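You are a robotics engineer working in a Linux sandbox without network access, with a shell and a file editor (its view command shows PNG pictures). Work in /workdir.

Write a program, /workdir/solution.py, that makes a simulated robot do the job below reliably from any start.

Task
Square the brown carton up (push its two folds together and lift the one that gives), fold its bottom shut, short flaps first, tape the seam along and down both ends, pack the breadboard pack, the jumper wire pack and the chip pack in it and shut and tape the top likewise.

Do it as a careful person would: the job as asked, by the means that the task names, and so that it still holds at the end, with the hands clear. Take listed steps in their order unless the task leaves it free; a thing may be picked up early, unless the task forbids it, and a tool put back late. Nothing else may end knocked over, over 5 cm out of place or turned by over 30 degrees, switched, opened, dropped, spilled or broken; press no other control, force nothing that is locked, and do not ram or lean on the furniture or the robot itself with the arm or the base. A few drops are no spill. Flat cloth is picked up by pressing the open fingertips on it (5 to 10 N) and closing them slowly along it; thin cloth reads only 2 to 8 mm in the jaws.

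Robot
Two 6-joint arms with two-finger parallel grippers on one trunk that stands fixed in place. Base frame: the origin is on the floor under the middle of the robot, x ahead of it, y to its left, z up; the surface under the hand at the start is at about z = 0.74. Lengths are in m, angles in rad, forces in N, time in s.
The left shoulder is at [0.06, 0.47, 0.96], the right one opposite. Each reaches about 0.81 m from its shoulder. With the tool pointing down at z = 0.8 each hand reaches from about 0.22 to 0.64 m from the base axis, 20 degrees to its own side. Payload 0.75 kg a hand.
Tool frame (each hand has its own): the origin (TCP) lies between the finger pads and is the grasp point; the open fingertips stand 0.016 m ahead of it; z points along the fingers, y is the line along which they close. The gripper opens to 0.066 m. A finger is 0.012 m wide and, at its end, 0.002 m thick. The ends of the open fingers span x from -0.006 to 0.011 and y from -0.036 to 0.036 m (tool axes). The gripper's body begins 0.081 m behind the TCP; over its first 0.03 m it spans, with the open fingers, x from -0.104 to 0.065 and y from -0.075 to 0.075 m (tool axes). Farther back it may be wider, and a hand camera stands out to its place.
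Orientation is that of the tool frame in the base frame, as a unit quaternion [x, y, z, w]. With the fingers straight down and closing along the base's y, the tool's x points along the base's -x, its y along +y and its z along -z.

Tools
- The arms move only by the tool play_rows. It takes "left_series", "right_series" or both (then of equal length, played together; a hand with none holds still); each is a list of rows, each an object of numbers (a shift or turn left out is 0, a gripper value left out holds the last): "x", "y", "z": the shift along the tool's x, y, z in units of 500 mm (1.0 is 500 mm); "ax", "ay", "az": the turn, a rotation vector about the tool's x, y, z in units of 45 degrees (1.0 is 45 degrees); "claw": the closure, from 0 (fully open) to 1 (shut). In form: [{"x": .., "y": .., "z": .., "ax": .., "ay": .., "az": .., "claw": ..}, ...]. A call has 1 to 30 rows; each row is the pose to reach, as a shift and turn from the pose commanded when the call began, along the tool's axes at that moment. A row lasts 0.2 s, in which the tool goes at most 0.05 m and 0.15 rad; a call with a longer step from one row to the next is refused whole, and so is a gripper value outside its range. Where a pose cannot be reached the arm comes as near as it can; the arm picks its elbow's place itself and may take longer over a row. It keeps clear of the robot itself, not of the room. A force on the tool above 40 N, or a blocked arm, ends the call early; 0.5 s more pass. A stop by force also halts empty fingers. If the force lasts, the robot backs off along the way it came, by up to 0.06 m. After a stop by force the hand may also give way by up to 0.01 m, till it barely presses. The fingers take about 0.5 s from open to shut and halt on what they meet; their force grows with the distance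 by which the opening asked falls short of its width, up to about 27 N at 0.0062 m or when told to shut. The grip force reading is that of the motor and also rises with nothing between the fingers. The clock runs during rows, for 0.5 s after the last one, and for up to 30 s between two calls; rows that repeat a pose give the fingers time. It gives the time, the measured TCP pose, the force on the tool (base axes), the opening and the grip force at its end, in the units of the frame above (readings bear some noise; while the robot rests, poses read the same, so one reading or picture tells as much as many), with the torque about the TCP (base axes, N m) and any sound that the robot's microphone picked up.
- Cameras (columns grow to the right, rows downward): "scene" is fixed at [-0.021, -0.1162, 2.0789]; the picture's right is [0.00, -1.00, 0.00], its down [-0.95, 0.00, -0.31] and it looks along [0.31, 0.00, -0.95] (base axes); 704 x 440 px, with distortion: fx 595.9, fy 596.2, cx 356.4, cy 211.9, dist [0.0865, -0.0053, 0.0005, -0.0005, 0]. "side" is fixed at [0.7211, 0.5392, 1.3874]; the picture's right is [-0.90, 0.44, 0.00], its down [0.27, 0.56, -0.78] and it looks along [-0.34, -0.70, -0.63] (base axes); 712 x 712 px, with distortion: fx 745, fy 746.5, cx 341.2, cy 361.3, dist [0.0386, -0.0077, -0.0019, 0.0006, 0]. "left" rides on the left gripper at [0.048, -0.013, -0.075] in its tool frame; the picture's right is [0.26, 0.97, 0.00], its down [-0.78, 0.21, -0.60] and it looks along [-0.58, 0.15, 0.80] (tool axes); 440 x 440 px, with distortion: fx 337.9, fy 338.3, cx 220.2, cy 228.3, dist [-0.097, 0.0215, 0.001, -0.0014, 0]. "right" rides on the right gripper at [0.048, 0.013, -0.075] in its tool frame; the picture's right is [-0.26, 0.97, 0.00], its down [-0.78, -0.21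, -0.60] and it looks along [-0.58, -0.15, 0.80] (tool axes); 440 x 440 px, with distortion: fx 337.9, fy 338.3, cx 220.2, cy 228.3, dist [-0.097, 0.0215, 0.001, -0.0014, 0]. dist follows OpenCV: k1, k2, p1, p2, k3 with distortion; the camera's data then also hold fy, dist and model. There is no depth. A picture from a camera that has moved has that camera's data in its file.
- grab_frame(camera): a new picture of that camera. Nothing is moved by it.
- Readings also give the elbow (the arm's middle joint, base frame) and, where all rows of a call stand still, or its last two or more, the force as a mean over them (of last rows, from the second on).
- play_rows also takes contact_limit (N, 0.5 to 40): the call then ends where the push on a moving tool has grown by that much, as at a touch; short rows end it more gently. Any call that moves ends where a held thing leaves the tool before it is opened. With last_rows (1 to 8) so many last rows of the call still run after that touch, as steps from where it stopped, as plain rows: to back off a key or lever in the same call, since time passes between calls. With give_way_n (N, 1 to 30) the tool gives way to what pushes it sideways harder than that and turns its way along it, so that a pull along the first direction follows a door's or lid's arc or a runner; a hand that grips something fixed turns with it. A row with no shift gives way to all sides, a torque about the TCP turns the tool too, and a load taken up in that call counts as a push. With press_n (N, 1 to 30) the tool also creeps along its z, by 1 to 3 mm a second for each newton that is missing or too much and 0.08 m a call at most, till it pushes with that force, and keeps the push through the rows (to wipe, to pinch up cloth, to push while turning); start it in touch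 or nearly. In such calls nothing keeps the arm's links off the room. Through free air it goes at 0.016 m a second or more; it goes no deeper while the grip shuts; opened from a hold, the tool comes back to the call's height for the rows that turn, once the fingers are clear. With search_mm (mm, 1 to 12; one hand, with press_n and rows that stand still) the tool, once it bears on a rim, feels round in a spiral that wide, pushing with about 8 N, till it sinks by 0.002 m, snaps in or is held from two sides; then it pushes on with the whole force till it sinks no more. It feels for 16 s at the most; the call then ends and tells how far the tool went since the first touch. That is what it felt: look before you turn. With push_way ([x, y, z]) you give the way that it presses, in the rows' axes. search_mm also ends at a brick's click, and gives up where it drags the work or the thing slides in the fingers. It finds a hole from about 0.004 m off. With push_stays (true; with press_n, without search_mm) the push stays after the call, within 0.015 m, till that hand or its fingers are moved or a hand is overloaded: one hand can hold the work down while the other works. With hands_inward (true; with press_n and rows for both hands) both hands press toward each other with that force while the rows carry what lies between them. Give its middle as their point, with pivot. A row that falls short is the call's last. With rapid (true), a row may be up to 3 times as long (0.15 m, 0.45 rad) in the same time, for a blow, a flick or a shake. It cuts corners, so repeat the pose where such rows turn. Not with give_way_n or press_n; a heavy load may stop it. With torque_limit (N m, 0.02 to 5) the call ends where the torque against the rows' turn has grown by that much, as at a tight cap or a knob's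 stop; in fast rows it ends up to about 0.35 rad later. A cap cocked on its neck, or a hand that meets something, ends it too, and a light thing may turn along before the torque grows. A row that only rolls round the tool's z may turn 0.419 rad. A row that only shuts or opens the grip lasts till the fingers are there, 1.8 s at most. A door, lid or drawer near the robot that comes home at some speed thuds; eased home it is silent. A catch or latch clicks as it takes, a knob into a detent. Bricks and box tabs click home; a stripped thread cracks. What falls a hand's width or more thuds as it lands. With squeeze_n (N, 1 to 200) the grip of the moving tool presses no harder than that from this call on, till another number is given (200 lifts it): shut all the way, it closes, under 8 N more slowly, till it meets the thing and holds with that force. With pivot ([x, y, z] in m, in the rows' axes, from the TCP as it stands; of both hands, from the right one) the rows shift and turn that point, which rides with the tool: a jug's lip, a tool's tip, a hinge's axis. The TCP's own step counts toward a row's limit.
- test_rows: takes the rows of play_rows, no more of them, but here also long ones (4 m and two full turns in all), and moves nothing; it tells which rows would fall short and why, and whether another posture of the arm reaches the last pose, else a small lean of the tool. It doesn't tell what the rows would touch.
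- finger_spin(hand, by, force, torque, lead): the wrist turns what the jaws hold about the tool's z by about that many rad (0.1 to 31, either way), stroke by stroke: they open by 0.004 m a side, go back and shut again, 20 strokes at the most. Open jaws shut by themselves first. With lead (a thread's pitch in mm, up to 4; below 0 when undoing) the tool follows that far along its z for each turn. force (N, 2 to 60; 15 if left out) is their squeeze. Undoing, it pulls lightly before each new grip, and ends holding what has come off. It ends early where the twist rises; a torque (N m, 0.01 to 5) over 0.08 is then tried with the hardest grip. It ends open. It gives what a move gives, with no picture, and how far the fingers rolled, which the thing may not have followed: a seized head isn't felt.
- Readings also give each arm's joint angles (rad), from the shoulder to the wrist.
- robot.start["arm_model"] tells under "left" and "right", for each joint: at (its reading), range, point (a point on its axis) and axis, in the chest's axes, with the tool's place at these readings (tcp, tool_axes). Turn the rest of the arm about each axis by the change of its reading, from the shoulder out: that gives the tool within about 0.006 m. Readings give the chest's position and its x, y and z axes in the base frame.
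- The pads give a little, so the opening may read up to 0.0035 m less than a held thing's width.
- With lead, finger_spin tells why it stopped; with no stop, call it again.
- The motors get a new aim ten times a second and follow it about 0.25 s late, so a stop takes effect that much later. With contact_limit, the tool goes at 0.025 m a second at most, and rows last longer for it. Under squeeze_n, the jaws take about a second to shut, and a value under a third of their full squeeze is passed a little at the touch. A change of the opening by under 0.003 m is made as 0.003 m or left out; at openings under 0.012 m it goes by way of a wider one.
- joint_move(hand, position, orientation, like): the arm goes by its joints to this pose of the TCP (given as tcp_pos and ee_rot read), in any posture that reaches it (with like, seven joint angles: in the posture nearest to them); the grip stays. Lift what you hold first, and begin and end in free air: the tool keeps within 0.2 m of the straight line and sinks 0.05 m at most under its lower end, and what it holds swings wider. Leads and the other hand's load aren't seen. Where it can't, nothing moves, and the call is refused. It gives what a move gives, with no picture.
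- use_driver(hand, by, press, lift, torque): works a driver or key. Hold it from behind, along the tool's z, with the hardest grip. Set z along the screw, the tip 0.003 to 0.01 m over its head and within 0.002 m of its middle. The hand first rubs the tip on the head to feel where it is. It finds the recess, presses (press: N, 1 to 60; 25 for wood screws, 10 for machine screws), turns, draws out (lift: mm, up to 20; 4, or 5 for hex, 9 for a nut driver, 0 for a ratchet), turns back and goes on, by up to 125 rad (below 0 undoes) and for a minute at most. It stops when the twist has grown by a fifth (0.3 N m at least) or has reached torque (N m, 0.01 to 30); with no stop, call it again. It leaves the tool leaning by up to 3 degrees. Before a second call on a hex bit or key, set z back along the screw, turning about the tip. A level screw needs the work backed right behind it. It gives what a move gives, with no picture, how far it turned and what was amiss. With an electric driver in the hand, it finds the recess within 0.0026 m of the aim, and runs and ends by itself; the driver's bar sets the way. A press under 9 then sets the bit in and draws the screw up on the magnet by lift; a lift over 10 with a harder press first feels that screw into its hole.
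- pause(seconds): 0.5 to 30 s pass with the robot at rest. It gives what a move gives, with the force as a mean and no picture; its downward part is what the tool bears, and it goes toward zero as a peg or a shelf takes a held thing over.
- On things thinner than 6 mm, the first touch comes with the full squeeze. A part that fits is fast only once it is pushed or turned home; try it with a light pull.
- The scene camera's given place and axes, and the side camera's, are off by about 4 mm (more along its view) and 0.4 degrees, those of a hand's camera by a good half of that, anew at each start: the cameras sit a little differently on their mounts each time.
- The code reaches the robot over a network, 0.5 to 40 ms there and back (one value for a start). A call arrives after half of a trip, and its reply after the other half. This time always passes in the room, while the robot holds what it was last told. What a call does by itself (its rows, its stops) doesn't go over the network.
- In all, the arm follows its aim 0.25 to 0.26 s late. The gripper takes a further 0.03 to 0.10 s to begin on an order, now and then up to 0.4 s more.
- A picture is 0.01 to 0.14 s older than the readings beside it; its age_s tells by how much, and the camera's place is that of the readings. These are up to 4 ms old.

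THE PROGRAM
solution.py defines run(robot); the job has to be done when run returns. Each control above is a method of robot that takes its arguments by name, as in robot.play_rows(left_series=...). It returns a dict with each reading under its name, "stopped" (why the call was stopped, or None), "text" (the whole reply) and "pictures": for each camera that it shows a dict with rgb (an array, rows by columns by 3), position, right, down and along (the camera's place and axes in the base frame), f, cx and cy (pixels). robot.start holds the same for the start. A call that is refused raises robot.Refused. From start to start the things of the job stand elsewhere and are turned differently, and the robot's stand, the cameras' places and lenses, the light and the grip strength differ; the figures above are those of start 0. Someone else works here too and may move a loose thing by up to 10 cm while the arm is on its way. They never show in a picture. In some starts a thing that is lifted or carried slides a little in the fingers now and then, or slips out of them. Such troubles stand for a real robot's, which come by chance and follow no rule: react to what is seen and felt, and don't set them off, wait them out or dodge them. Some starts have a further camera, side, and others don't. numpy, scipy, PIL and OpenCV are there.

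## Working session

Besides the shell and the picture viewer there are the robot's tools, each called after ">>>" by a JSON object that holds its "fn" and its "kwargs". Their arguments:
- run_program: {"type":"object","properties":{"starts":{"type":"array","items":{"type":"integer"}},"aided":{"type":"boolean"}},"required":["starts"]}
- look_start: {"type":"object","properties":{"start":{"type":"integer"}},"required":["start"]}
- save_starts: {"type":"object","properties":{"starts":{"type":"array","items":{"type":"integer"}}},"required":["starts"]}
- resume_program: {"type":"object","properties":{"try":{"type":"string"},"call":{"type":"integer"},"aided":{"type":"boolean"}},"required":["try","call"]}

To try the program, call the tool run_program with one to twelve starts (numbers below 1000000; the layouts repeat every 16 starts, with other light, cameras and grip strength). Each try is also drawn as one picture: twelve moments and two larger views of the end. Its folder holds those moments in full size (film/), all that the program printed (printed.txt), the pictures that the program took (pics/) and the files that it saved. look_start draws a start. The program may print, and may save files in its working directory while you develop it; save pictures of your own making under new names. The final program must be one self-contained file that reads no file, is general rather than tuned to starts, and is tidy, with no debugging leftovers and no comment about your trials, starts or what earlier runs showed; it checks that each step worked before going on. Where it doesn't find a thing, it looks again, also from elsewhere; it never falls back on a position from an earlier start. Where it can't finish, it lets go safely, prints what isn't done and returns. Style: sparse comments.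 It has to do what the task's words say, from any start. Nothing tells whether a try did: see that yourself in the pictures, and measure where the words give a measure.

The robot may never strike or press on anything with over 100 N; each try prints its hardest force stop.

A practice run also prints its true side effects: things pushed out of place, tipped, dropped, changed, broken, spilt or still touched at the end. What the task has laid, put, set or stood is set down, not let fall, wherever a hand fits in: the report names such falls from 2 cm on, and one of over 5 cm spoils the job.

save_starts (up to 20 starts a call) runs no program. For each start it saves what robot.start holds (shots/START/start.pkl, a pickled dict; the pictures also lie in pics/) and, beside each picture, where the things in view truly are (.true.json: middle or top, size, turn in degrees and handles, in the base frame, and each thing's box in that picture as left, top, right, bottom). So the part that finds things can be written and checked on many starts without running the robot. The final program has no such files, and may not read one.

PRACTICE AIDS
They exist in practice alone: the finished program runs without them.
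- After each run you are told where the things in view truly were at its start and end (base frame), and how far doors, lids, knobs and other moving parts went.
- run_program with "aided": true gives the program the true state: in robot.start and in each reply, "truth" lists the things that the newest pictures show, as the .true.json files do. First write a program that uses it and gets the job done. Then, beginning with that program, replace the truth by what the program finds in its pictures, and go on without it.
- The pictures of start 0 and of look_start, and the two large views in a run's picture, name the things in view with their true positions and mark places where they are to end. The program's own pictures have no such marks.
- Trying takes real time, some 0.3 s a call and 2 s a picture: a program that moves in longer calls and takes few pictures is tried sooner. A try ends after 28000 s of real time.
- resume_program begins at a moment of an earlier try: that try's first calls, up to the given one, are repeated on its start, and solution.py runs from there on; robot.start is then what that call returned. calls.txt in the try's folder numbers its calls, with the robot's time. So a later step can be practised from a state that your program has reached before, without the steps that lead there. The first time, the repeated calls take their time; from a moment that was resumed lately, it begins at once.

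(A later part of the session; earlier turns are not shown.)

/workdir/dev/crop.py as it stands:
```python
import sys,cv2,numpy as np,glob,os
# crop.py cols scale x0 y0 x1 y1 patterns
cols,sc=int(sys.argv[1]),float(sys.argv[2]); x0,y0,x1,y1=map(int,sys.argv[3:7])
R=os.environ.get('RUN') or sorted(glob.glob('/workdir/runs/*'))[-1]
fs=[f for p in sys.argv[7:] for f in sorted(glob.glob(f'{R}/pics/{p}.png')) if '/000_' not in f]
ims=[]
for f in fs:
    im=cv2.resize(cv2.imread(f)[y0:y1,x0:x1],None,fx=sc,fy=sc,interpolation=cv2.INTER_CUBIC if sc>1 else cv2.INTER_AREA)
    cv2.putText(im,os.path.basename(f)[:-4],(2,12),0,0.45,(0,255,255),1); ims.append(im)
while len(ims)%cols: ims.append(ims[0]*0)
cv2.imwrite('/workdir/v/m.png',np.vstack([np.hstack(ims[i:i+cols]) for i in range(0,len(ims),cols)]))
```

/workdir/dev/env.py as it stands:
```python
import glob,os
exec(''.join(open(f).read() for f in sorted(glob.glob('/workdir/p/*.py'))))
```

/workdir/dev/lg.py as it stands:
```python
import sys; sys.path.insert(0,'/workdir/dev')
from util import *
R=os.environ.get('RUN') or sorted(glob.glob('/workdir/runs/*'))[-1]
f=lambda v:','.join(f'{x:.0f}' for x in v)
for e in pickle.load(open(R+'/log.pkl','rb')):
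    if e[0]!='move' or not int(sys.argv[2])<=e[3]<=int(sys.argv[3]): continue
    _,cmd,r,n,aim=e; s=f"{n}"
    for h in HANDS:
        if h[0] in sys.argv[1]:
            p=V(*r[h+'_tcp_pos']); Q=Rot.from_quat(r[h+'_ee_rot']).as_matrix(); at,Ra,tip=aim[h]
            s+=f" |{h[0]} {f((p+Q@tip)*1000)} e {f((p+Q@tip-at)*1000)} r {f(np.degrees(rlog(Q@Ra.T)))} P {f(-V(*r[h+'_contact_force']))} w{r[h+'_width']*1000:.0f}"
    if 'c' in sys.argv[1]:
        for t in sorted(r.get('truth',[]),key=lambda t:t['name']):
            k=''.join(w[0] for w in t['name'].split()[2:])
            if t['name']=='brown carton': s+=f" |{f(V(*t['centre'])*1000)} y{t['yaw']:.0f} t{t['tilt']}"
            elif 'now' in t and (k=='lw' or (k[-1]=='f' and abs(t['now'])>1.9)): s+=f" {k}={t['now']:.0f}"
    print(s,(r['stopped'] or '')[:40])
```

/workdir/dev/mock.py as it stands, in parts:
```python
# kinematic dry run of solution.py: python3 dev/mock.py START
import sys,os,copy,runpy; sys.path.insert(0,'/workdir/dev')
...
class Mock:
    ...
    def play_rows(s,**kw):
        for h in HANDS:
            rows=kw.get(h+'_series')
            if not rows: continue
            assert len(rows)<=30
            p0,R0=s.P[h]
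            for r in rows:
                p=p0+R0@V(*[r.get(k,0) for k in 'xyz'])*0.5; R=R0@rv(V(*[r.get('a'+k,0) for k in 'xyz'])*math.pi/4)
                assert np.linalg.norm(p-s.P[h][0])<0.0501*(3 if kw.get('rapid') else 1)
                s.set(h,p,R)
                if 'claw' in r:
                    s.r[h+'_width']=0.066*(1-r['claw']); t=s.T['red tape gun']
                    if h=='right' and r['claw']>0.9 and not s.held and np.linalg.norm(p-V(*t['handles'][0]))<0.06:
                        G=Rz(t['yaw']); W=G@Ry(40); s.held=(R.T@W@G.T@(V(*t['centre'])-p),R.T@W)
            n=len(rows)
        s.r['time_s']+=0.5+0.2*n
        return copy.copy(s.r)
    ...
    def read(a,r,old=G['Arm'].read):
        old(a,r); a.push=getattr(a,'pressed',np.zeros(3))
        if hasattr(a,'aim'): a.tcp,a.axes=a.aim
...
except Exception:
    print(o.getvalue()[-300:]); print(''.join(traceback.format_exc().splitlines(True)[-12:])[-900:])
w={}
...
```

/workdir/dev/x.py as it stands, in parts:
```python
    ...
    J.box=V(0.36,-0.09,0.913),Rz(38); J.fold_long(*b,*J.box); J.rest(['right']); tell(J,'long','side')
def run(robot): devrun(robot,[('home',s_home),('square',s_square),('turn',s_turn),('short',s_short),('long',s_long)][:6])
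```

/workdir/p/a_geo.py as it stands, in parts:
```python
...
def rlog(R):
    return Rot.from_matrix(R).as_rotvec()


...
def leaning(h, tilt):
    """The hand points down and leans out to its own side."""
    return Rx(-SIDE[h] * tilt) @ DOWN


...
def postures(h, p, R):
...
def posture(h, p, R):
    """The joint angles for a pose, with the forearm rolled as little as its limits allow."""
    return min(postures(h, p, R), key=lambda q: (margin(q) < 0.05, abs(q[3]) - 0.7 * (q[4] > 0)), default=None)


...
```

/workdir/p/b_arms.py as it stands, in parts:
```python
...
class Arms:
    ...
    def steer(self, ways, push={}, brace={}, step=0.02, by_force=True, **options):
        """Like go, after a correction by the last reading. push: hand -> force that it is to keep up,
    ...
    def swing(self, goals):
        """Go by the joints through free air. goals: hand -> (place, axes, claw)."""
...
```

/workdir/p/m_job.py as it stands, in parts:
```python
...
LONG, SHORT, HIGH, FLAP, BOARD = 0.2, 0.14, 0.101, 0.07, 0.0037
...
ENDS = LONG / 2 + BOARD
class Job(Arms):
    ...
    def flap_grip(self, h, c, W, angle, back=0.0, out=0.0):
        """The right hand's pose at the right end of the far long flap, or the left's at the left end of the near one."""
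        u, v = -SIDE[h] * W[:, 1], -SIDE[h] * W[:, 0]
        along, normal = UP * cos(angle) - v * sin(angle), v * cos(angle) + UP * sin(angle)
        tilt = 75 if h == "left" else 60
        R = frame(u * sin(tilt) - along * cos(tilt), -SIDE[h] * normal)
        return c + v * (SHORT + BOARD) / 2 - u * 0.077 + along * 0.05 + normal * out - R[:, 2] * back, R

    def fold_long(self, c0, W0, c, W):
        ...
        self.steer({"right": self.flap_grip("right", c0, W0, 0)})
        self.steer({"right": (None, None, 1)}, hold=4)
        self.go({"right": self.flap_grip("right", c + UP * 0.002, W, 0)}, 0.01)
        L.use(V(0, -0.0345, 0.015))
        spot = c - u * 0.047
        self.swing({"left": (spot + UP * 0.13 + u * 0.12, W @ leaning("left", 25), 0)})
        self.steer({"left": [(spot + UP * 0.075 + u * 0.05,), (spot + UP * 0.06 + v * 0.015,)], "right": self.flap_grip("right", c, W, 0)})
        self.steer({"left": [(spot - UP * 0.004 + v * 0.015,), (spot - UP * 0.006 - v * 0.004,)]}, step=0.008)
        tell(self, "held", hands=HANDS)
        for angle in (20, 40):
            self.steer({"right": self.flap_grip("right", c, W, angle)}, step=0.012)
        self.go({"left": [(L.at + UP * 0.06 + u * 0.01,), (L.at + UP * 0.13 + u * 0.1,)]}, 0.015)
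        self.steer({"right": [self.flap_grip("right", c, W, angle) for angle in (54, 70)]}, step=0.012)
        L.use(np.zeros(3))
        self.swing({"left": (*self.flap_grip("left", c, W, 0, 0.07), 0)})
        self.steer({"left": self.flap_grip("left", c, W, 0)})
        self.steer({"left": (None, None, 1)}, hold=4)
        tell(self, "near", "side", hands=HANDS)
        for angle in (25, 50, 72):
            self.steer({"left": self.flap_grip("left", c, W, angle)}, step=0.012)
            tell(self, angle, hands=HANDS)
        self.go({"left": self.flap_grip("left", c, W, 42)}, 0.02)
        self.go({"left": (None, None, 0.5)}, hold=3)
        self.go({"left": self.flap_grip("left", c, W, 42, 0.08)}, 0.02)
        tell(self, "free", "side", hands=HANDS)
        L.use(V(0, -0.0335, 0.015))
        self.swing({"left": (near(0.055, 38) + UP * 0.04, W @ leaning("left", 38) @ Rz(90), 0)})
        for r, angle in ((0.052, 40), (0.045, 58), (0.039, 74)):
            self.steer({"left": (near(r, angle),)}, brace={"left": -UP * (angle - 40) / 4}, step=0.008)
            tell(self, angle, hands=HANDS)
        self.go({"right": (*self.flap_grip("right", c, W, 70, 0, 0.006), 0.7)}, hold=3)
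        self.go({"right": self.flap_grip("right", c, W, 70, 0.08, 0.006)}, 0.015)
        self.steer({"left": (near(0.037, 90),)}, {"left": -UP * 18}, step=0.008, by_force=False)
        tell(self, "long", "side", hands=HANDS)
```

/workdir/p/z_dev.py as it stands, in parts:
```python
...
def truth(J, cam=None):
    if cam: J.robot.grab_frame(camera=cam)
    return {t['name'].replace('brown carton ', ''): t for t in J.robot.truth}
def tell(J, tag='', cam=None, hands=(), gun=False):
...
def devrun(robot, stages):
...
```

View /workdir/v/m.png

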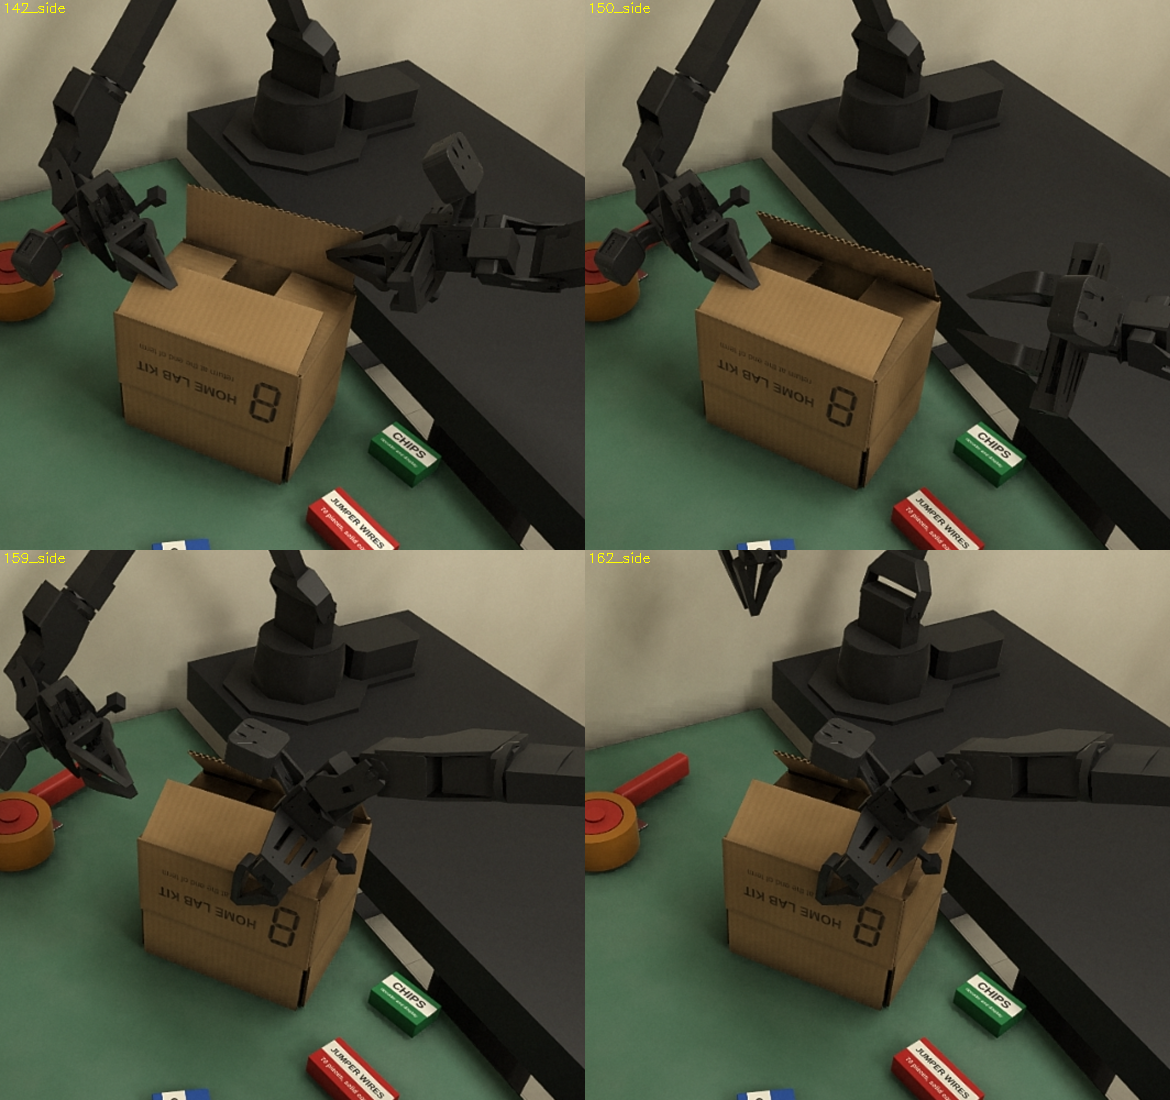

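```bash
cd /workdir
python3 - <<'E'
s=open('p/m_job.py').read()
i=s.index('        self.swing({"left": (near(0.055, 38)')
s=s[:i]+'''        self.swing({"left": (near(0.037, 34) + UP * 0.06, W @ leaning("left", 38) @ Rz(90), 0)})
        self.steer({"left": (near(0.037, 34) + UP * 0.01,)})
        for angle in (50, 72):
            self.steer({"left": (near(0.037, angle),)}, brace={"left": -UP * (angle - 40) / 3}, step=0.008)
            tell(self, angle, hands=HANDS)
        self.go({"right": (*self.flap_grip("right", c, W, 70, 0, 0.004), 0.7)}, hold=3)
        self.go({"right": self.flap_grip("right", c, W, 70, 0.08, 0.006)}, 0.015)
        tell(self, "off", "side", hands=HANDS)
        self.steer({"left": (near(0.037, 90),)}, {"left": -UP * 26}, step=0.008, by_force=False)
        tell(self, "long", "side", hands=HANDS)
'''
s=s.replace('''            tell(self, angle, hands=HANDS)
        self.go({"left": self.flap_grip("left", c, W, 42)}, 0.02)''','''        self.go({"left": self.flap_grip("left", c, W, 42)}, 0.02)''')
s=s.replace('''        tell(self, "near", "side", hands=HANDS)
''','').replace('''        tell(self, "held", hands=HANDS)
''','').replace('''tell(self, "free", "side", hands=HANDS)''','''tell(self, "free", hands=HANDS)''')
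open('p/m_job.py','w').write(s)
s=open('dev/x.py').read()
i=s.index('def run(robot)')
s=s[:i]+'''ROLLER=V(0.141,-0.05,0); RR=0.0125
def truegun(t,R0):
    c=V(*t['centre']); hd=V(*t['handles'][0])-c
    def res(x):
        R=rv(x)@R0; y=math.radians(t['yaw'])
        return np.r_[(R@V(-0.0935,-0.0175,0)-hd)/0.0005,(math.degrees(math.acos(R[2,2]))-t['tilt'])/0.4,(R[1,0]*math.cos(y)-R[0,0]*math.sin(y))/0.01,x/0.2]
    return c,rv(least_squares(res,np.zeros(3)).x)@R0
def gun_now(J): return truegun(truth(J)['red tape gun'],J.right.axes@J.TG.T)
def learn(J):
    R=J.right; c,G=gun_now(J); J.TG=G.T@R.axes; R.use(R.axes.T@(c+G@ROLLER-R.tcp))
def gunR(J,W,lean): return W@np.column_stack([-UP,-Y,-X])@Rz(lean)@J.TG
def gtell(J,tag,cam=None):
    T=truth(J,cam); c,G=gun_now(J); R=J.right; c0,W=J.box; r=c+G@ROLLER
    slip=np.degrees(rlog(G.T@R.axes@J.TG.T)); b=T.get('brown carton')
    print(f'<{tag}@{J.robot.n}> ro',ff(W.T@(r-c0),1000),'slip',ff(-slip),'e',ff(W.T@(R.pos-R.at),1000),'P',ff(W.T@R.push),'| box',b and (ff(W.T@(V(*b['centre'])-c0)+V(0.072,0,0.052),1000),b['yaw']+90,b['tilt']),*[f"{''.join(w[0] for w in k.split())}={t['now']:.0f}" for k,t in T.items() if k[-4:]=='flap' and k[:2] in('ba','fr') and t['now']>20],*[k for k in T if 'tape' in k and k!='red tape gun'])
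def s_gun(J):
    R=J.right; t=truth(J,'scene')['red tape gun']; G=Rz(t['yaw']); J.TG=Ry(-38)@DOWN; R.use(np.zeros(3))
    p=V(*t['centre'])+G@V(-0.047,-0.018,-0.003); A=G@J.TG
    J.swing({'right':(p-A[:,2]*0.03+UP*0.07,A,0)}); J.steer({'right':(p,)}); J.steer({'right':(None,None,1)},hold=5)
    J.steer({'right':(p+UP*0.24,)},brace={'right':UP*4.5}); truth(J,'scene'); gtell(J,'lifted'); learn(J)
    c,W=J.box
    R.use(np.zeros(3)); tip=R.axes.T@(gun_now(J)[0]+gun_now(J)[1]@ROLLER-R.tcp); R.use(tip)
    J.swing({'right':(c-W[:,1]*(ENDS+0.06)+UP*0.0,gunR(J,W,0))}); J.steer({'right':()},brace={'right':UP*4.5}); gtell(J,'ready','side'); learn(J)
    T=truth(J); t=T['brown carton']; W=Rz(t['yaw']+90); J.box=V(*t['centre'][:2],0.913)+W[:,0]*0.072,W
def s_tape(J):
    R,L=J.right,J.left; c,W=J.box; u,v=W[:,1],W[:,0]; w=UP*4.5; c=c+UP*BOARD
    def go(p,lean,f,step=0.01): J.steer({'right':(p,gunR(J,W,lean))},brace={'right':w+f},step=step)
    go(c-u*(ENDS+RR+0.02)-UP*0.045,0,0*u,0.03)
    go(c-u*(ENDS+RR)-UP*0.045,0,u*5); gtell(J,'wall','scene')
    go(c-u*(ENDS+RR)-UP*0.005,0,u*5); gtell(J,'up')
    go(c-u*(ENDS+RR*0.7)+UP*RR*0.7,0,(u-UP)*5); go(c-u*ENDS+UP*RR,5,-UP*10); gtell(J,'edge')
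    go(c-u*0.04+UP*RR,9,-UP*10); gtell(J,'top','side'); truth(J,'scene')
def run(robot): devrun(robot,[('home',s_home),('square',s_square),('turn',s_turn),('short',s_short),('long',s_long),('gun',s_gun),('tape',s_tape)])
'''
open('dev/x.py','w').write(s)
s=open('dev/mock.py').read()
s=s.replace("G=Rz(t['yaw']); W=G@Ry(40);","G=Rz(t['yaw']); W=G;")
open('dev/mock.py','w').write(s)
E
./mk dev/x.py 37 end long; python3 dev/mock.py 6 v| tail -12
```

```text
resume 037_start6 100
    t.update(centre=list(c),yaw=math.degrees(math.atan2(G[1,0],G[0,0])),tilt=math.degrees(math.acos(G[2,2])),handles=[list(c+G@V(-0.0935,-0.0175,0))])
                                                                                          ~~~~~~~~~^^^^^^^^
ValueError: math domain error

singular: 25l:0.0 43l:0.01
<free@120> lw=2 | 311,-117,742 y-91 t0 | L 246,16,966 e 0,0,0 P 0,0,0 | R 427,-135,930 e 0,0,0 P 0,0,0 
<50@123> lw=2 | 311,-117,742 y-91 t0 | L 325,-117,940 e 0,0,0 P 0,0,-3 | R 427,-135,930 e 0,0,0 P 0,0,0 
<72@124> lw=2 | 311,-117,742 y-91 t0 | L 332,-112,928 e 0,0,0 P 0,0,-11 | R 427,-135,930 e 0,0,0 P 0,0,0 
<off@127> lw=2 | 311,-117,742 y-91 t0 | L 332,-112,928 e 0,0,0 P 0,0,-11 | R 442,-212,949 e 0,0,0 P 0,0,0 
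<long@129> lw=2 | 311,-117,742 y-91 t0 | L 334,-110,917 e 0,0,0 P 0,0,-26 | R 442,-212,949 e 0,0,0 P 0,0,0 
<long@131> lw=2 | 311,-117,742 y-91 t0 
```

```bash
cd /workdir; sed -i 's/math.acos(G\[2,2\])/math.acos(np.clip(G[2,2],-1,1))/' dev/mock.py; sed -i 's/math.acos(R\[2,2\])/math.acos(np.clip(R[2,2],-1,1))/' dev/x.py
python3 - <<'E'
s=open('dev/x.py').read()
s=s.replace("W=Rz(t['yaw']+90); J.box=V(*t['centre'][:2],0.913)+W[:,0]*0.072,W","W=Rz(t['yaw']+90)\n    if t['centre'][2]>0.8: J.box=V(*t['centre'][:2],0.913)+W[:,0]*0.072,W")
open('dev/x.py','w').write(s)
E
./mk dev/x.py 37 end long; python3 dev/mock.py 6 v| tail -12
```

```text
resume 037_start6 100
singular: 25l:0.0 43l:0.01
<free@120> lw=2 | 311,-117,742 y-91 t0 | L 246,16,966 e 0,0,0 P 0,0,0 | R 427,-135,930 e 0,0,0 P 0,0,0 
<50@123> lw=2 | 311,-117,742 y-91 t0 | L 325,-117,940 e 0,0,0 P 0,0,-3 | R 427,-135,930 e 0,0,0 P 0,0,0 
<72@124> lw=2 | 311,-117,742 y-91 t0 | L 332,-112,928 e 0,0,0 P 0,0,-11 | R 427,-135,930 e 0,0,0 P 0,0,0 
<off@127> lw=2 | 311,-117,742 y-91 t0 | L 332,-112,928 e 0,0,0 P 0,0,-11 | R 442,-212,949 e 0,0,0 P 0,0,0 
<long@129> lw=2 | 311,-117,742 y-91 t0 | L 334,-110,917 e 0,0,0 P 0,0,-26 | R 442,-212,949 e 0,0,0 P 0,0,0 
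<long@131> lw=2 | 311,-117,742 y-91 t0 
<lifted@137> ro 26,-434,115 slip 1,-1,-0 e 0,0,0 P 0,0,4 | box ('17,9,-119', -1.0, 0)
<ready@140> ro 40,-164,25 slip -0,5,-0 e 0,-0,0 P 0,0,4 | box ('17,9,-119', -1.0, 0)
<wall@143> ro -3,-86,-38 slip 1,0,-4 e 0,0,0 P -0,5,4 | box ('17,9,-119', -1.0, 0)
<up@144> ro -1,-85,9 slip 0,1,-4 e 0,0,0 P -0,5,4 | box ('17,9,-119', -1.0, 0)
```

```bash
cd /workdir; python3 dev/mock.py 6 v| head -12 | cut -c1-200
```

```text
1,-1,-0 e 0,0,0 P 0,0,4 | box ('17,9,-119', -1.0, 0)
<ready@140> ro 40,-164,25 slip -0,5,-0 e 0,-0,0 P 0,0,4 | box ('17,9,-119', -1.0, 0)
<wall@143> ro -3,-86,-38 slip 1,0,-4 e 0,0,0 P -0,5,4 | box ('17,9,-119', -1.0, 0)
<up@144> ro -1,-85,9 slip 0,1,-4 e 0,0,0 P -0,5,4 | box ('17,9,-119', -1.0, 0)

  File "/workdir/solution.py", line 293, in steer
    return self.go(ways, step, **options)
           ~~~~~~~^^^^^^^^^^^^^^^^^^^^^^^
  File "/workdir/solution.py", line 284, in go
    return self.play({h: path + path[-1:] * hold for h, path in paths.items()}, **options)
           ~~~~~~~~~^^^^^^^^^^^^^^^^^^^^^^^^^^^^^^^^^^^^^^^^^^^^^^^^^^^^^^^^^^^^^^^^^^^^^^
  File "/workdir/solution.py", line 239, in play
```

```bash
cd /workdir; sed -i 's/splitlines(True)\[-12:\])\[-900:\]/splitlines(True)[-1:])[-300:], [l.strip() for l in traceback.format_exc().splitlines() if "solution.py" in l][1:4]/' dev/mock.py; python3 dev/mock.py 6 | tail -3 | cut -c1-400; python3 - <<'E'
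exec(open('dev/env.py').read())
ROLLER=V(0.141,-0.05,0);TG=Ry(-38)@DOWN;PG=V(-0.047,-0.018,-0.003)
for c,yaw in ((V(0.365,-0.091,0.917),36),(V(0.36,-0.15,0.917),36),(V(0.4,-0.15,0.917),0)):
  W=Rz(yaw);u=W[:,1]
  for uu,z,lean in ((-0.116,-0.045,0),(-0.104,0.012,5),(0,0.012,9),(0.1,0.012,9),(0.1,0.012,45),(0.116,-0.045,45),(0.116,-0.045,30)):
    G=W@np.column_stack([-UP,-Y,-X])@Rz(lean); p=c+u*uu+UP*z+G@(PG-ROLLER); R=G@TG
    q=posture('right',p,R); print(yaw,uu,z,lean,p.round(3),np.linalg.norm(p-R[:,2]*.2-SHOULDER['right']).round(3),q if q is None else q.round(2))
E
```

```text
Trouble: the right arm cannot reach [ 0.432 -0.194  1.09 ]
 ['File "/workdir/solution.py", line 594, in devrun', 'File "/workdir/solution.py", line 660, in s_tape', 'File "/workdir/solution.py", line 656, in go']
singular: 25l:0.0 43l:0.01
36 -0.116 -0.045 0 [ 0.454 -0.209  1.06 ] 0.387 [ 0.56 -0.11  1.96  0.14  0.39  2.98]
36 -0.104 0.012 5 [ 0.438 -0.186  1.119] 0.423 [ 0.69 -0.14  1.79  2.96 -0.59  0.12]
36 0 0.012 9 [ 0.369 -0.091  1.12 ] 0.446 [ 1.06 -0.04  1.68 -0.64  0.77 -2.49]
36 0.1 0.012 9 [ 0.31 -0.01  1.12] 0.488 [ 1.29  0.13  1.47 -0.76  0.95 -2.3 ]
36 0.1 0.012 45 [0.244 0.081 1.085] 0.57 [ 1.56  0.65  0.89 -1.11  1.46 -2.56]
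36 0.116 -0.045 45 [0.234 0.094 1.028] 0.563 [ 1.58  0.72  0.95 -1.13  1.42 -2.43]
36 0.116 -0.045 30 [0.26  0.058 1.051] 0.525 [ 1.5   0.47  1.24 -1.02  1.22 -2.26]
36 -0.116 -0.045 0 [ 0.449 -0.268  1.06 ] 0.361 [ 0.4  -0.21  2.06  0.45  0.43  2.59]
36 -0.104 0.012 5 [ 0.433 -0.245  1.119] 0.395 [ 0.53 -0.27  1.92  0.04  0.58  2.98]
36 0 0.012 9 [ 0.364 -0.15   1.12 ] 0.407 [ 0.97 -0.21  1.87 -0.58  0.71 -2.58]
36 0.1 0.012 9 [ 0.305 -0.069  1.12 ] 0.442 [ 1.25 -0.06  1.7  -0.76  0.9  -2.29]
36 0.1 0.012 45 [0.239 0.022 1.085] 0.515 [ 1.57  0.4   1.31 -1.13  1.4  -2.4 ]
36 0.116 -0.045 45 [0.229 0.035 1.028] 0.507 [ 1.59  0.49  1.36 -1.16  1.36 -2.27]
36 0.116 -0.045 30 [ 0.255 -0.001  1.051] 0.471 [ 1.5   0.27  1.56 -1.06  1.16 -2.15]
0 -0.116 -0.045 0 [ 0.403 -0.298  1.06 ] 0.337 [ 0.75 -0.32  2.16 -0.89  0.76 -1.9 ]
0 -0.104 0.012 5 [ 0.403 -0.269  1.119] 0.398 [ 0.85 -0.26  1.91 -0.83  1.02 -2.05]
0 0 0.012 9 [ 0.403 -0.152  1.12 ] 0.477 [ 1.07  0.08  1.53 -0.89  1.24 -1.97]
0 0.1 0.012 9 [ 0.403 -0.052  1.12 ] 0.552 [ 1.17  0.42  1.05 -0.88  1.42 -2.02]
0 0.1 0.012 45 [0.403 0.06  1.085] 0.678 None
0 0.116 -0.045 45 [0.403 0.076 1.028] 0.678 None
0 0.116 -0.045 30 [0.403 0.032 1.051] 0.626 None
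```

```bash
cd /workdir; python3 - <<'E'
exec(open('dev/env.py').read())
ROLLER=V(0.141,-0.05,0);PG=V(-0.047,-0.018,-0.003)
for sag in (38,45):
 TG=Ry(-sag)@DOWN
 for c in (V(0.365,-0.091,0.917),V(0.36,-0.15,0.917),V(0.42,-0.15,0.917)):
  for yaw in (15,25,36):
   for l0 in (0,10):
    W=Rz(yaw);u=W[:,1]; Q=[];D=[]
    for uu,z,lean in ((-0.14,-0.045,l0),(-0.116,-0.045,l0),(-0.104,0.012,l0),(0,0.012,9),(0.1,0.012,9),(0.1,0.012,45),(0.116,-0.045,45),(0.116,-0.045,30)):
      G=W@np.column_stack([-UP,-Y,-X])@Rz(lean); p=c+u*uu+UP*z+G@(PG-ROLLER); R=G@TG
      q=(postures('right',p,R) or [np.zeros(6)])[0]; q[5]-=6.283*(q[5]>0); Q.append(q); D.append(np.linalg.norm(p-R[:,2]*.2-SHOULDER['right']))
    Q=np.array(Q); print(sag,c[:2],yaw,l0,'q6 %.2f q5 %.2f reach %.3f'%(Q[:,5].min(),Q[:,4].min(),max(D)))
E
```

```text
38 [ 0.365 -0.091] 15 0 q6 -2.27 q5 0.00 reach 0.666
38 [ 0.365 -0.091] 15 10 q6 -2.21 q5 0.00 reach 0.666
38 [ 0.365 -0.091] 25 0 q6 -2.77 q5 0.00 reach 0.622
38 [ 0.365 -0.091] 25 10 q6 -2.47 q5 0.00 reach 0.622
38 [ 0.365 -0.091] 36 0 q6 -3.49 q5 0.39 reach 0.570
38 [ 0.365 -0.091] 36 10 q6 -2.95 q5 0.41 reach 0.570
38 [ 0.36 -0.15] 15 0 q6 -2.55 q5 0.00 reach 0.610
38 [ 0.36 -0.15] 15 10 q6 -2.31 q5 0.00 reach 0.610
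38 [ 0.36 -0.15] 25 0 q6 -3.23 q5 0.39 reach 0.566
38 [ 0.36 -0.15] 25 10 q6 -2.65 q5 0.47 reach 0.566
38 [ 0.36 -0.15] 36 0 q6 -3.85 q5 0.43 reach 0.515
38 [ 0.36 -0.15] 36 10 q6 -3.34 q5 0.38 reach 0.515
38 [ 0.42 -0.15] 15 0 q6 -2.75 q5 0.00 reach 0.620
38 [ 0.42 -0.15] 15 10 q6 -2.46 q5 0.00 reach 0.620
38 [ 0.42 -0.15] 25 0 q6 -3.42 q5 0.39 reach 0.573
38 [ 0.42 -0.15] 25 10 q6 -2.87 q5 0.42 reach 0.573
38 [ 0.42 -0.15] 36 0 q6 -3.92 q5 0.48 reach 0.519
38 [ 0.42 -0.15] 36 10 q6 -3.56 q5 0.38 reach 0.519
45 [ 0.365 -0.091] 15 0 q6 -2.44 q5 0.00 reach 0.687
45 [ 0.365 -0.091] 15 10 q6 -2.34 q5 0.00 reach 0.687
45 [ 0.365 -0.091] 25 0 q6 -2.89 q5 0.00 reach 0.644
45 [ 0.365 -0.091] 25 10 q6 -2.60 q5 0.00 reach 0.644
45 [ 0.365 -0.091] 36 0 q6 -3.38 q5 0.58 reach 0.593
45 [ 0.365 -0.091] 36 10 q6 -3.01 q5 0.59 reach 0.593
45 [ 0.36 -0.15] 15 0 q6 -2.71 q5 0.00 reach 0.631
45 [ 0.36 -0.15] 15 10 q6 -2.44 q5 0.00 reach 0.631
45 [ 0.36 -0.15] 25 0 q6 -3.20 q5 0.57 reach 0.589
45 [ 0.36 -0.15] 25 10 q6 -2.78 q5 0.63 reach 0.589
45 [ 0.36 -0.15] 36 0 q6 -3.65 q5 0.60 reach 0.539
45 [ 0.36 -0.15] 36 10 q6 -3.27 q5 0.56 reach 0.539
45 [ 0.42 -0.15] 15 0 q6 -2.87 q5 0.00 reach 0.642
45 [ 0.42 -0.15] 15 10 q6 -2.58 q5 0.00 reach 0.642
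45 [ 0.42 -0.15] 25 0 q6 -3.33 q5 0.57 reach 0.596
45 [ 0.42 -0.15] 25 10 q6 -2.95 q5 0.60 reach 0.596
45 [ 0.42 -0.15] 36 0 q6 -3.72 q5 0.64 reach 0.543
45 [ 0.42 -0.15] 36 10 q6 -3.43 q5 0.57 reach 0.543
```

```bash
cd /workdir; python3 - <<'E'
s=open('dev/x.py').read()
s=s.replace("gunR(J,W,0))}); J.steer","gunR(J,W,16))}); J.steer").replace("c-W[:,1]*(ENDS+0.06)","c-W[:,1]*(ENDS+0.04)").replace("UP*0.045,0,","UP*0.045,16,").replace("UP*0.005,0,","UP*0.005,16,").replace("RR*0.7,0,","RR*0.7,16,").replace("UP*RR,5,","UP*RR,14,")
open('dev/x.py','w').write(s)
E
./mk dev/x.py 37 end long; python3 dev/mock.py 6 | tail -3 | cut -c1-400
```

```text
resume 037_start6 100
mock ok, t=80
singular: 25l:0.0 43l:0.01
```

>>> {"fn": "resume_program", "kwargs": {"try": "037_start6", "call": 100, "aided": true}}

```text
start 6: the program crashed; ended at 171 s after 34 calls; force stops 1, the hardest at 47 N; side effects: kit carton back bottom is still touched; kit carton front bottom is still touched; picture: runs/042_start6/film.png
truly, at the start (base frame, m): brown carton middle [0.311, -0.117, 0.742], turned -91.0 degrees; breadboard pack middle [0.513, 0.094, 0.75], turned -108.0 degrees; brown carton inside top [0.267, -0.116, 0.813], turned -91.0 degrees; jumper wire pack middle [0.334, 0.111, 0.753], turned 100.0 degrees; chip pack middle [0.224, 0.051, 0.752], turned 103.0 degrees; brown carton back wall middle [0.308, -0.257, 0.751], turned to 178.0 degrees (shut 90.0, open 0.0); brown carton back top flap middle [0.395, -0.259, 0.751], turned to 0.0 degrees (shut 90.0, open 0.0); brown carton back bottom flap middle [0.222, -0.255, 0.751], turned to 0.0 degrees (shut 90.0, open 0.0); brown carton front top flap middle [0.398, -0.119, 0.742], turned to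 0.0 degrees (shut 90.0, open 0.0); brown carton left wall middle [0.312, -0.087, 0.748], turned to 2.0 degrees (shut 90.0, open 0.0); brown carton left top flap middle [0.394, -0.089, 0.748], turned to 0.0 degrees (shut 90.0, open 0.0); brown carton front bottom flap middle [0.225, -0.115, 0.742], turned to 0.0 degrees (shut 90.0, open 0.0); brown carton left bottom flap middle [0.23, -0.085, 0.748], turned to 0.0 degrees (shut 90.0, open 0.0); red tape gun middle [0.502, -0.425, 0.769], turned 23.0 degrees; red meter lead middle [0.57, 0.408, 0.806]; black meter lead middle [0.577, 0.406, 0.806]
truly, at the end (base frame, m): brown carton middle [0.311, -0.132, 0.861], turned -58.0 degrees; breadboard pack middle [0.513, 0.094, 0.75], turned -108.0 degrees; brown carton inside top [0.371, -0.093, 0.906], turned -58.0 degrees; jumper wire pack middle [0.334, 0.111, 0.753], turned 100.0 degrees; chip pack middle [0.224, 0.051, 0.752], turned 103.0 degrees; brown carton front bottom flap middle [0.341, -0.113, 0.917], turned to 82.1 degrees (shut 90.0, open 0.0); brown carton left bottom flap middle [0.336, -0.04, 0.909], turned to 89.4 degrees (shut 90.0, open 0.0); brown carton back bottom flap middle [0.405, -0.078, 0.917], turned to 81.6 degrees (shut 90.0, open 0.0); brown carton right bottom flap middle [0.409, -0.151, 0.909], turned to 89.4 degrees (shut 90.0, open 0.0); brown carton left wall middle [0.318, -0.009, 0.861], turned to 88.0 degrees (shut 90.0, open 0.0); brown carton back wall middle [0.435, -0.059, 0.861], turned to 92.0 degrees (shut 90.0, open 0.0); brown carton right wall middle [0.427, -0.181, 0.861], turned to 88.0 degrees (shut 90.0, open 0.0); brown carton front top flap middle [0.31, -0.132, 0.775], turned to -1.8 degrees (shut 90.0, open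 0.0); brown carton left top flap middle [0.318, -0.009, 0.779], turned to 0.0 degrees (shut 90.0, open 0.0); brown carton back top flap middle [0.433, -0.06, 0.775], turned to 2.6 degrees (shut 90.0, open 0.0); brown carton right top flap middle [0.427, -0.181, 0.779], turned to -0.0 degrees (shut 90.0, open 0.0)
truly, parts that move: brown carton back wall turns from 90 (shut) to 0 (open) degrees: 178 at the start, 91.4 to 178 on the way, 92 at the end; brown carton back top flap turns from 90 (shut) to 0 (open) degrees: 0 at the start, -1.5 to 4.8 on the way, 2.6 at the end; brown carton back bottom flap turns from 90 (shut) to 0 (open) degrees: 0 at the start, -2.7 to 87 on the way, 81.6 at the end; brown carton front top flap turns from 90 (shut) to 0 (open) degrees: 0 at the start, -3.5 to 3.2 on the way, -1.8 at the end; brown carton left wall turns from 90 (shut) to 0 (open) degrees: 2 at the start, 2 to 88.6 on the way, 88 at the end; brown carton left top flap turns from 90 (shut) to 0 (open) degrees: 0 at the start, 0 to 0 on the way, 0 at the end; brown carton front bottom flap turns from 90 (shut) to 0 (open) degrees: 0 at the start, -1.5 to 90.3 on the way, 82.1 at the end; brown carton left bottom flap turns from 90 (shut) to 0 (open) degrees: 0 at the start, 0 to 107.2 on the way, 89.4 at the end
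box 358,-107,861 -89.0 90
<free@122> bbf=68 fbf=32 lbf=88 lw=87 rbf=89 | 309,-132,861 y-55 t90 | L 252,18,962 e 6,2,-3 P -1,2,2 | R 433,-140,930 e 6,-4,0 P -0,-1,-8 
<50@125> bbf=69 fbf=54 lbf=89 lw=87 rbf=89 | 309,-133,861 y-55 t90 | L 316,-123,945 e -9,-6,6 P 3,1,-13 | R 432,-140,930 e 5,-5,-0 P -1,-2,-9 
<72@126> bbf=69 fbf=61 lbf=89 lw=87 rbf=89 | 309,-133,861 y-55 t90 | L 317,-122,942 e -15,-10,14 P 4,1,-26 | R 433,-141,930 e 6,-5,-1 P -2,-2,-8 
<off@129> bbf=87 btf=4 fbf=90 ftf=-4 lbf=90 lw=88 rbf=90 | 311,-129,861 y-58 t90 | L 325,-117,926 e -7,-5,-2 P -0,6,-18 | R 443,-217,941 e 1,-5,-9 P -1,-1,1 
STOP@130 stopped in row 2 (left hand): the force on the tool passed its limit a
<long@131> bbf=83 btf=3 fbf=85 lbf=90 lw=88 rbf=89 | 310,-131,861 y-58 t90 | L 324,-119,930 e 0,0,0 P 2,-2,-7 | R 442,-217,941 e 1,-5,-8 P 1,0,0 
<long@133> bbf=82 btf=3 fbf=82 lbf=89 lw=88 rbf=89 | 311,-132,861 y-58 t90 
Traceback (most recent call last):
  File "solution.py", line 662, in run
    def run(robot): devrun(robot,[('home',s_home),('square',s_square),('turn',s_turn),('short',s_short),('long',s_long),('gun',s_gun),('tape',s_tape)])
                    ~~~~~~^^^^^^^^^^^^^^^^^^^^^^^^^^^^^^^^^^^^^^^^^^^^^^^^^^^^^^^^^^^^^^^^^^^^^^^^^^^^^^^^^^^^^^^^^^^^^^^^^^^^^^^^^^^^^^^^^^^^^^^^^^^^^
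  File "solution.py", line 594, in devrun
    mark(J, name); f(J)
                   ~^^^
  File "solution.py", line 645, in s_gun
    R=J.right; t=truth(J,'scene')['red tape gun']; G=Rz(t['yaw']); J.TG=Ry(-38)@DOWN; R.use(np.zeros(3))
                 ~~~~~~~~~~~~~~~~^^^^^^^^^^^^^^^^
KeyError: 'red tape gun'
```

```bash
cd /workdir; python3 - <<'E'
s=open('dev/x.py').read()
s=s.replace("R=J.right; t=truth(J,'scene')['red tape gun']; G=","R=J.right; J.steer({'left':(J.left.at-UP*0.003,)},brace={'left':-UP*18}); tell(J,'h',hands=['left']); t=dict(centre=[0.502,-0.425,0.769],yaw=23); G=")
s=s.replace("truth(J,'scene'); gtell(J,'lifted')","gtell(J,'lifted','side')")
open('dev/x.py','w').write(s)
E
./mk dev/x.py 42 gun; python3 dev/mock.py 6 | tail -3 | cut -c1-400
```

```text
resume 042_start6 133
mock ok, t=25
```

>>> {"fn": "resume_program", "kwargs": {"try": "042_start6", "call": 133, "aided": true}}

```text
start 6: the program ran to its end; ended at 198 s after 18 calls; force stops 1, the hardest at 47 N; side effects: kit carton back bottom is still touched; kit carton front bottom is still touched; kit gun is still touched; picture: runs/043_start6/film.png
truly, at the start (base frame, m): brown carton middle [0.311, -0.117, 0.742], turned -91.0 degrees; breadboard pack middle [0.513, 0.094, 0.75], turned -108.0 degrees; brown carton inside top [0.267, -0.116, 0.813], turned -91.0 degrees; jumper wire pack middle [0.334, 0.111, 0.753], turned 100.0 degrees; chip pack middle [0.224, 0.051, 0.752], turned 103.0 degrees; brown carton back wall middle [0.308, -0.257, 0.751], turned to 178.0 degrees (shut 90.0, open 0.0); brown carton back top flap middle [0.395, -0.259, 0.751], turned to 0.0 degrees (shut 90.0, open 0.0); brown carton back bottom flap middle [0.222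, -0.255, 0.751], turned to 0.0 degrees (shut 90.0, open 0.0); brown carton front top flap middle [0.398, -0.119, 0.742], turned to 0.0 degrees (shut 90.0, open 0.0); brown carton left wall middle [0.312, -0.087, 0.748], turned to 2.0 degrees (shut 90.0, open 0.0); brown carton left top flap middle [0.394, -0.089, 0.748], turned to 0.0 degrees (shut 90.0, open 0.0); brown carton front bottom flap middle [0.225, -0.115, 0.742], turned to 0.0 degrees (shut 90.0, open 0.0); brown carton left bottom flap middle [0.23, -0.085, 0.748], turned to 0.0 degrees (shut 90.0, open 0.0); red tape gun middle [0.502, -0.425, 0.769], turned 23.0 degrees; red meter lead middle [0.57, 0.408, 0.806]; black meter lead middle [0.577, 0.406, 0.806]
truly, at the end (base frame, m): brown carton middle [0.309, -0.133, 0.861], turned -58.0 degrees; breadboard pack middle [0.513, 0.094, 0.75], turned -108.0 degrees; jumper wire pack middle [0.334, 0.111, 0.753], turned 100.0 degrees; chip pack middle [0.224, 0.051, 0.752], turned 103.0 degrees; brown carton front bottom flap middle [0.339, -0.114, 0.912], turned to 90.3 degrees (shut 90.0, open 0.0); brown carton left bottom flap middle [0.334, -0.041, 0.908], turned to 90.0 degrees (shut 90.0, open 0.0); red tape gun middle [0.402, -0.146, 1.078], turned -90.0 degrees; brown carton back bottom flap middle [0.403, -0.079, 0.913], turned to 88.1 degrees (shut 90.0, open 0.0); brown carton right bottom flap middle [0.407, -0.152, 0.908], turned to 90.0 degrees (shut 90.0, open 0.0); brown carton left wall middle [0.316, -0.01, 0.861], turned to 87.9 degrees (shut 90.0, open 0.0); brown carton back wall middle [0.433, -0.06, 0.861], turned to 92.1 degrees (shut 90.0, open 0.0); brown carton right wall middle [0.425, -0.182, 0.861], turned to 87.9 degrees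 (shut 90.0, open 0.0); brown carton front top flap middle [0.309, -0.133, 0.775], turned to 0.1 degrees (shut 90.0, open 0.0); brown carton left top flap middle [0.316, -0.01, 0.779], turned to 0.0 degrees (shut 90.0, open 0.0); brown carton back top flap middle [0.432, -0.06, 0.775], turned to 0.6 degrees (shut 90.0, open 0.0); brown carton right top flap middle [0.425, -0.183, 0.779], turned to -0.0 degrees (shut 90.0, open 0.0)
truly, parts that move: brown carton back wall turns from 90 (shut) to 0 (open) degrees: 178 at the start, 91.4 to 178 on the way, 92.1 at the end; brown carton back top flap turns from 90 (shut) to 0 (open) degrees: 0 at the start, -1.5 to 4.8 on the way, 0.6 at the end; brown carton back bottom flap turns from 90 (shut) to 0 (open) degrees: 0 at the start, -2.7 to 90.4 on the way, 88.1 at the end; brown carton front top flap turns from 90 (shut) to 0 (open) degrees: 0 at the start, -3.8 to 3.2 on the way, 0.1 at the end; brown carton left wall turns from 90 (shut) to 0 (open) degrees: 2 at the start, 2 to 88.6 on the way, 87.9 at the end; brown carton left top flap turns from 90 (shut) to 0 (open) degrees: 0 at the start, 0 to 0 on the way, 0 at the end; brown carton front bottom flap turns from 90 (shut) to 0 (open) degrees: 0 at the start, -1.5 to 90.4 on the way, 90.3 at the end; brown carton left bottom flap turns from 90 (shut) to 0 (open) degrees: 0 at the start, 0 to 107.2 on the way, 90 at the end
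<h@134> bbf=87 btf=2 fbf=90 lbf=90 lw=88 rbf=90 | 311,-131,861 y-58 t90 | L 324,-119,926 e -0,-1,-1 P 2,-1,-27 
<lifted@139> ro 27,-437,91 slip -0,1,-1 e 2,1,-1 P 0,0,6 | box ('8,-2,-0', 32.0, 90) fbf=90 bbf=87
NOTE@141 heard: rip
<ready@142> ro 10,-89,13 slip 7,-3,-13 e 11,12,9 P -2,-1,-10 | box ('7,-2,-0', 32.0, 90) fbf=90 bbf=90
NOTE@143 heard: rip
<wall@145> ro 12,-78,13 slip 0,-4,-1 e 22,31,36 P 1,3,-22 | box ('0,-0,-0', 32.0, 90) fbf=90 bbf=90
<up@146> ro -9,-78,15 slip 1,-4,-0 e -0,32,-2 P 2,1,4 | box ('-1,-0,-0', 32.0, 90) fbf=90 bbf=89
<edge@148> ro -15,-94,20 slip -0,-4,-1 e -7,1,-15 P 1,1,6 | box ('-1,-0,-0', 32.0, 90) fbf=90 bbf=88
<top@150> ro -17,-33,19 slip -1,-4,-1 e -8,-2,-17 P 2,1,4 | box ('-1,-0,-0', 32.0, 90) fbf=90 bbf=88
```

```bash
cd /workdir; ls runs/043_start6/pics | grep png | tr '\n' ' '; python3 dev/crop.py 3 0.85 150 0 712 500 '1[6-9]?_side'; python3 dev/lg.py r 134 151
```

```text
162_side.png 169_side.png 172_side.png 176_scene.png 181_side.png 182_scene.png 134 |r 300,-418,1029 e 0,2,-1 r -0,0,-0 P -2,-0,-0 w19 
135 |r 446,-468,856 e -3,-1,-4 r -0,1,-0 P -0,1,-1 w66 
136 |r 465,-461,764 e -1,-1,-2 r -0,0,0 P 1,-1,-2 w66 
137 |r 466,-460,765 e 0,-0,-1 r -0,-0,0 P 1,-0,-0 w22 
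138 |r 467,-458,1005 e 1,2,-1 r -0,0,0 P 0,0,6 w22 
140 |r 445,-181,920 e -4,22,7 r 5,1,-2 P 1,-0,-8 w25 
141 |r 450,-187,922 e 1,16,9 r 3,-0,-1 P -1,-2,-10 w25 
143 |r 456,-174,916 e 12,35,44 r 7,-3,0 P 0,-3,-31 w29 
144 |r 435,-155,907 e 3,38,36 r 6,-2,0 P -1,3,-22 w23 
146 |r 416,-165,910 e -17,27,-2 r 4,3,-1 P 2,2,4 w23 
147 |r 412,-164,915 e -19,25,-11 r 3,3,-1 P 1,2,6 w23 
148 |r 420,-185,914 e -6,-3,-15 r -1,2,-1 P 1,2,6 w23 
149 |r 387,-133,912 e -5,-6,-17 r -2,1,-0 P 1,2,4 w23 
```

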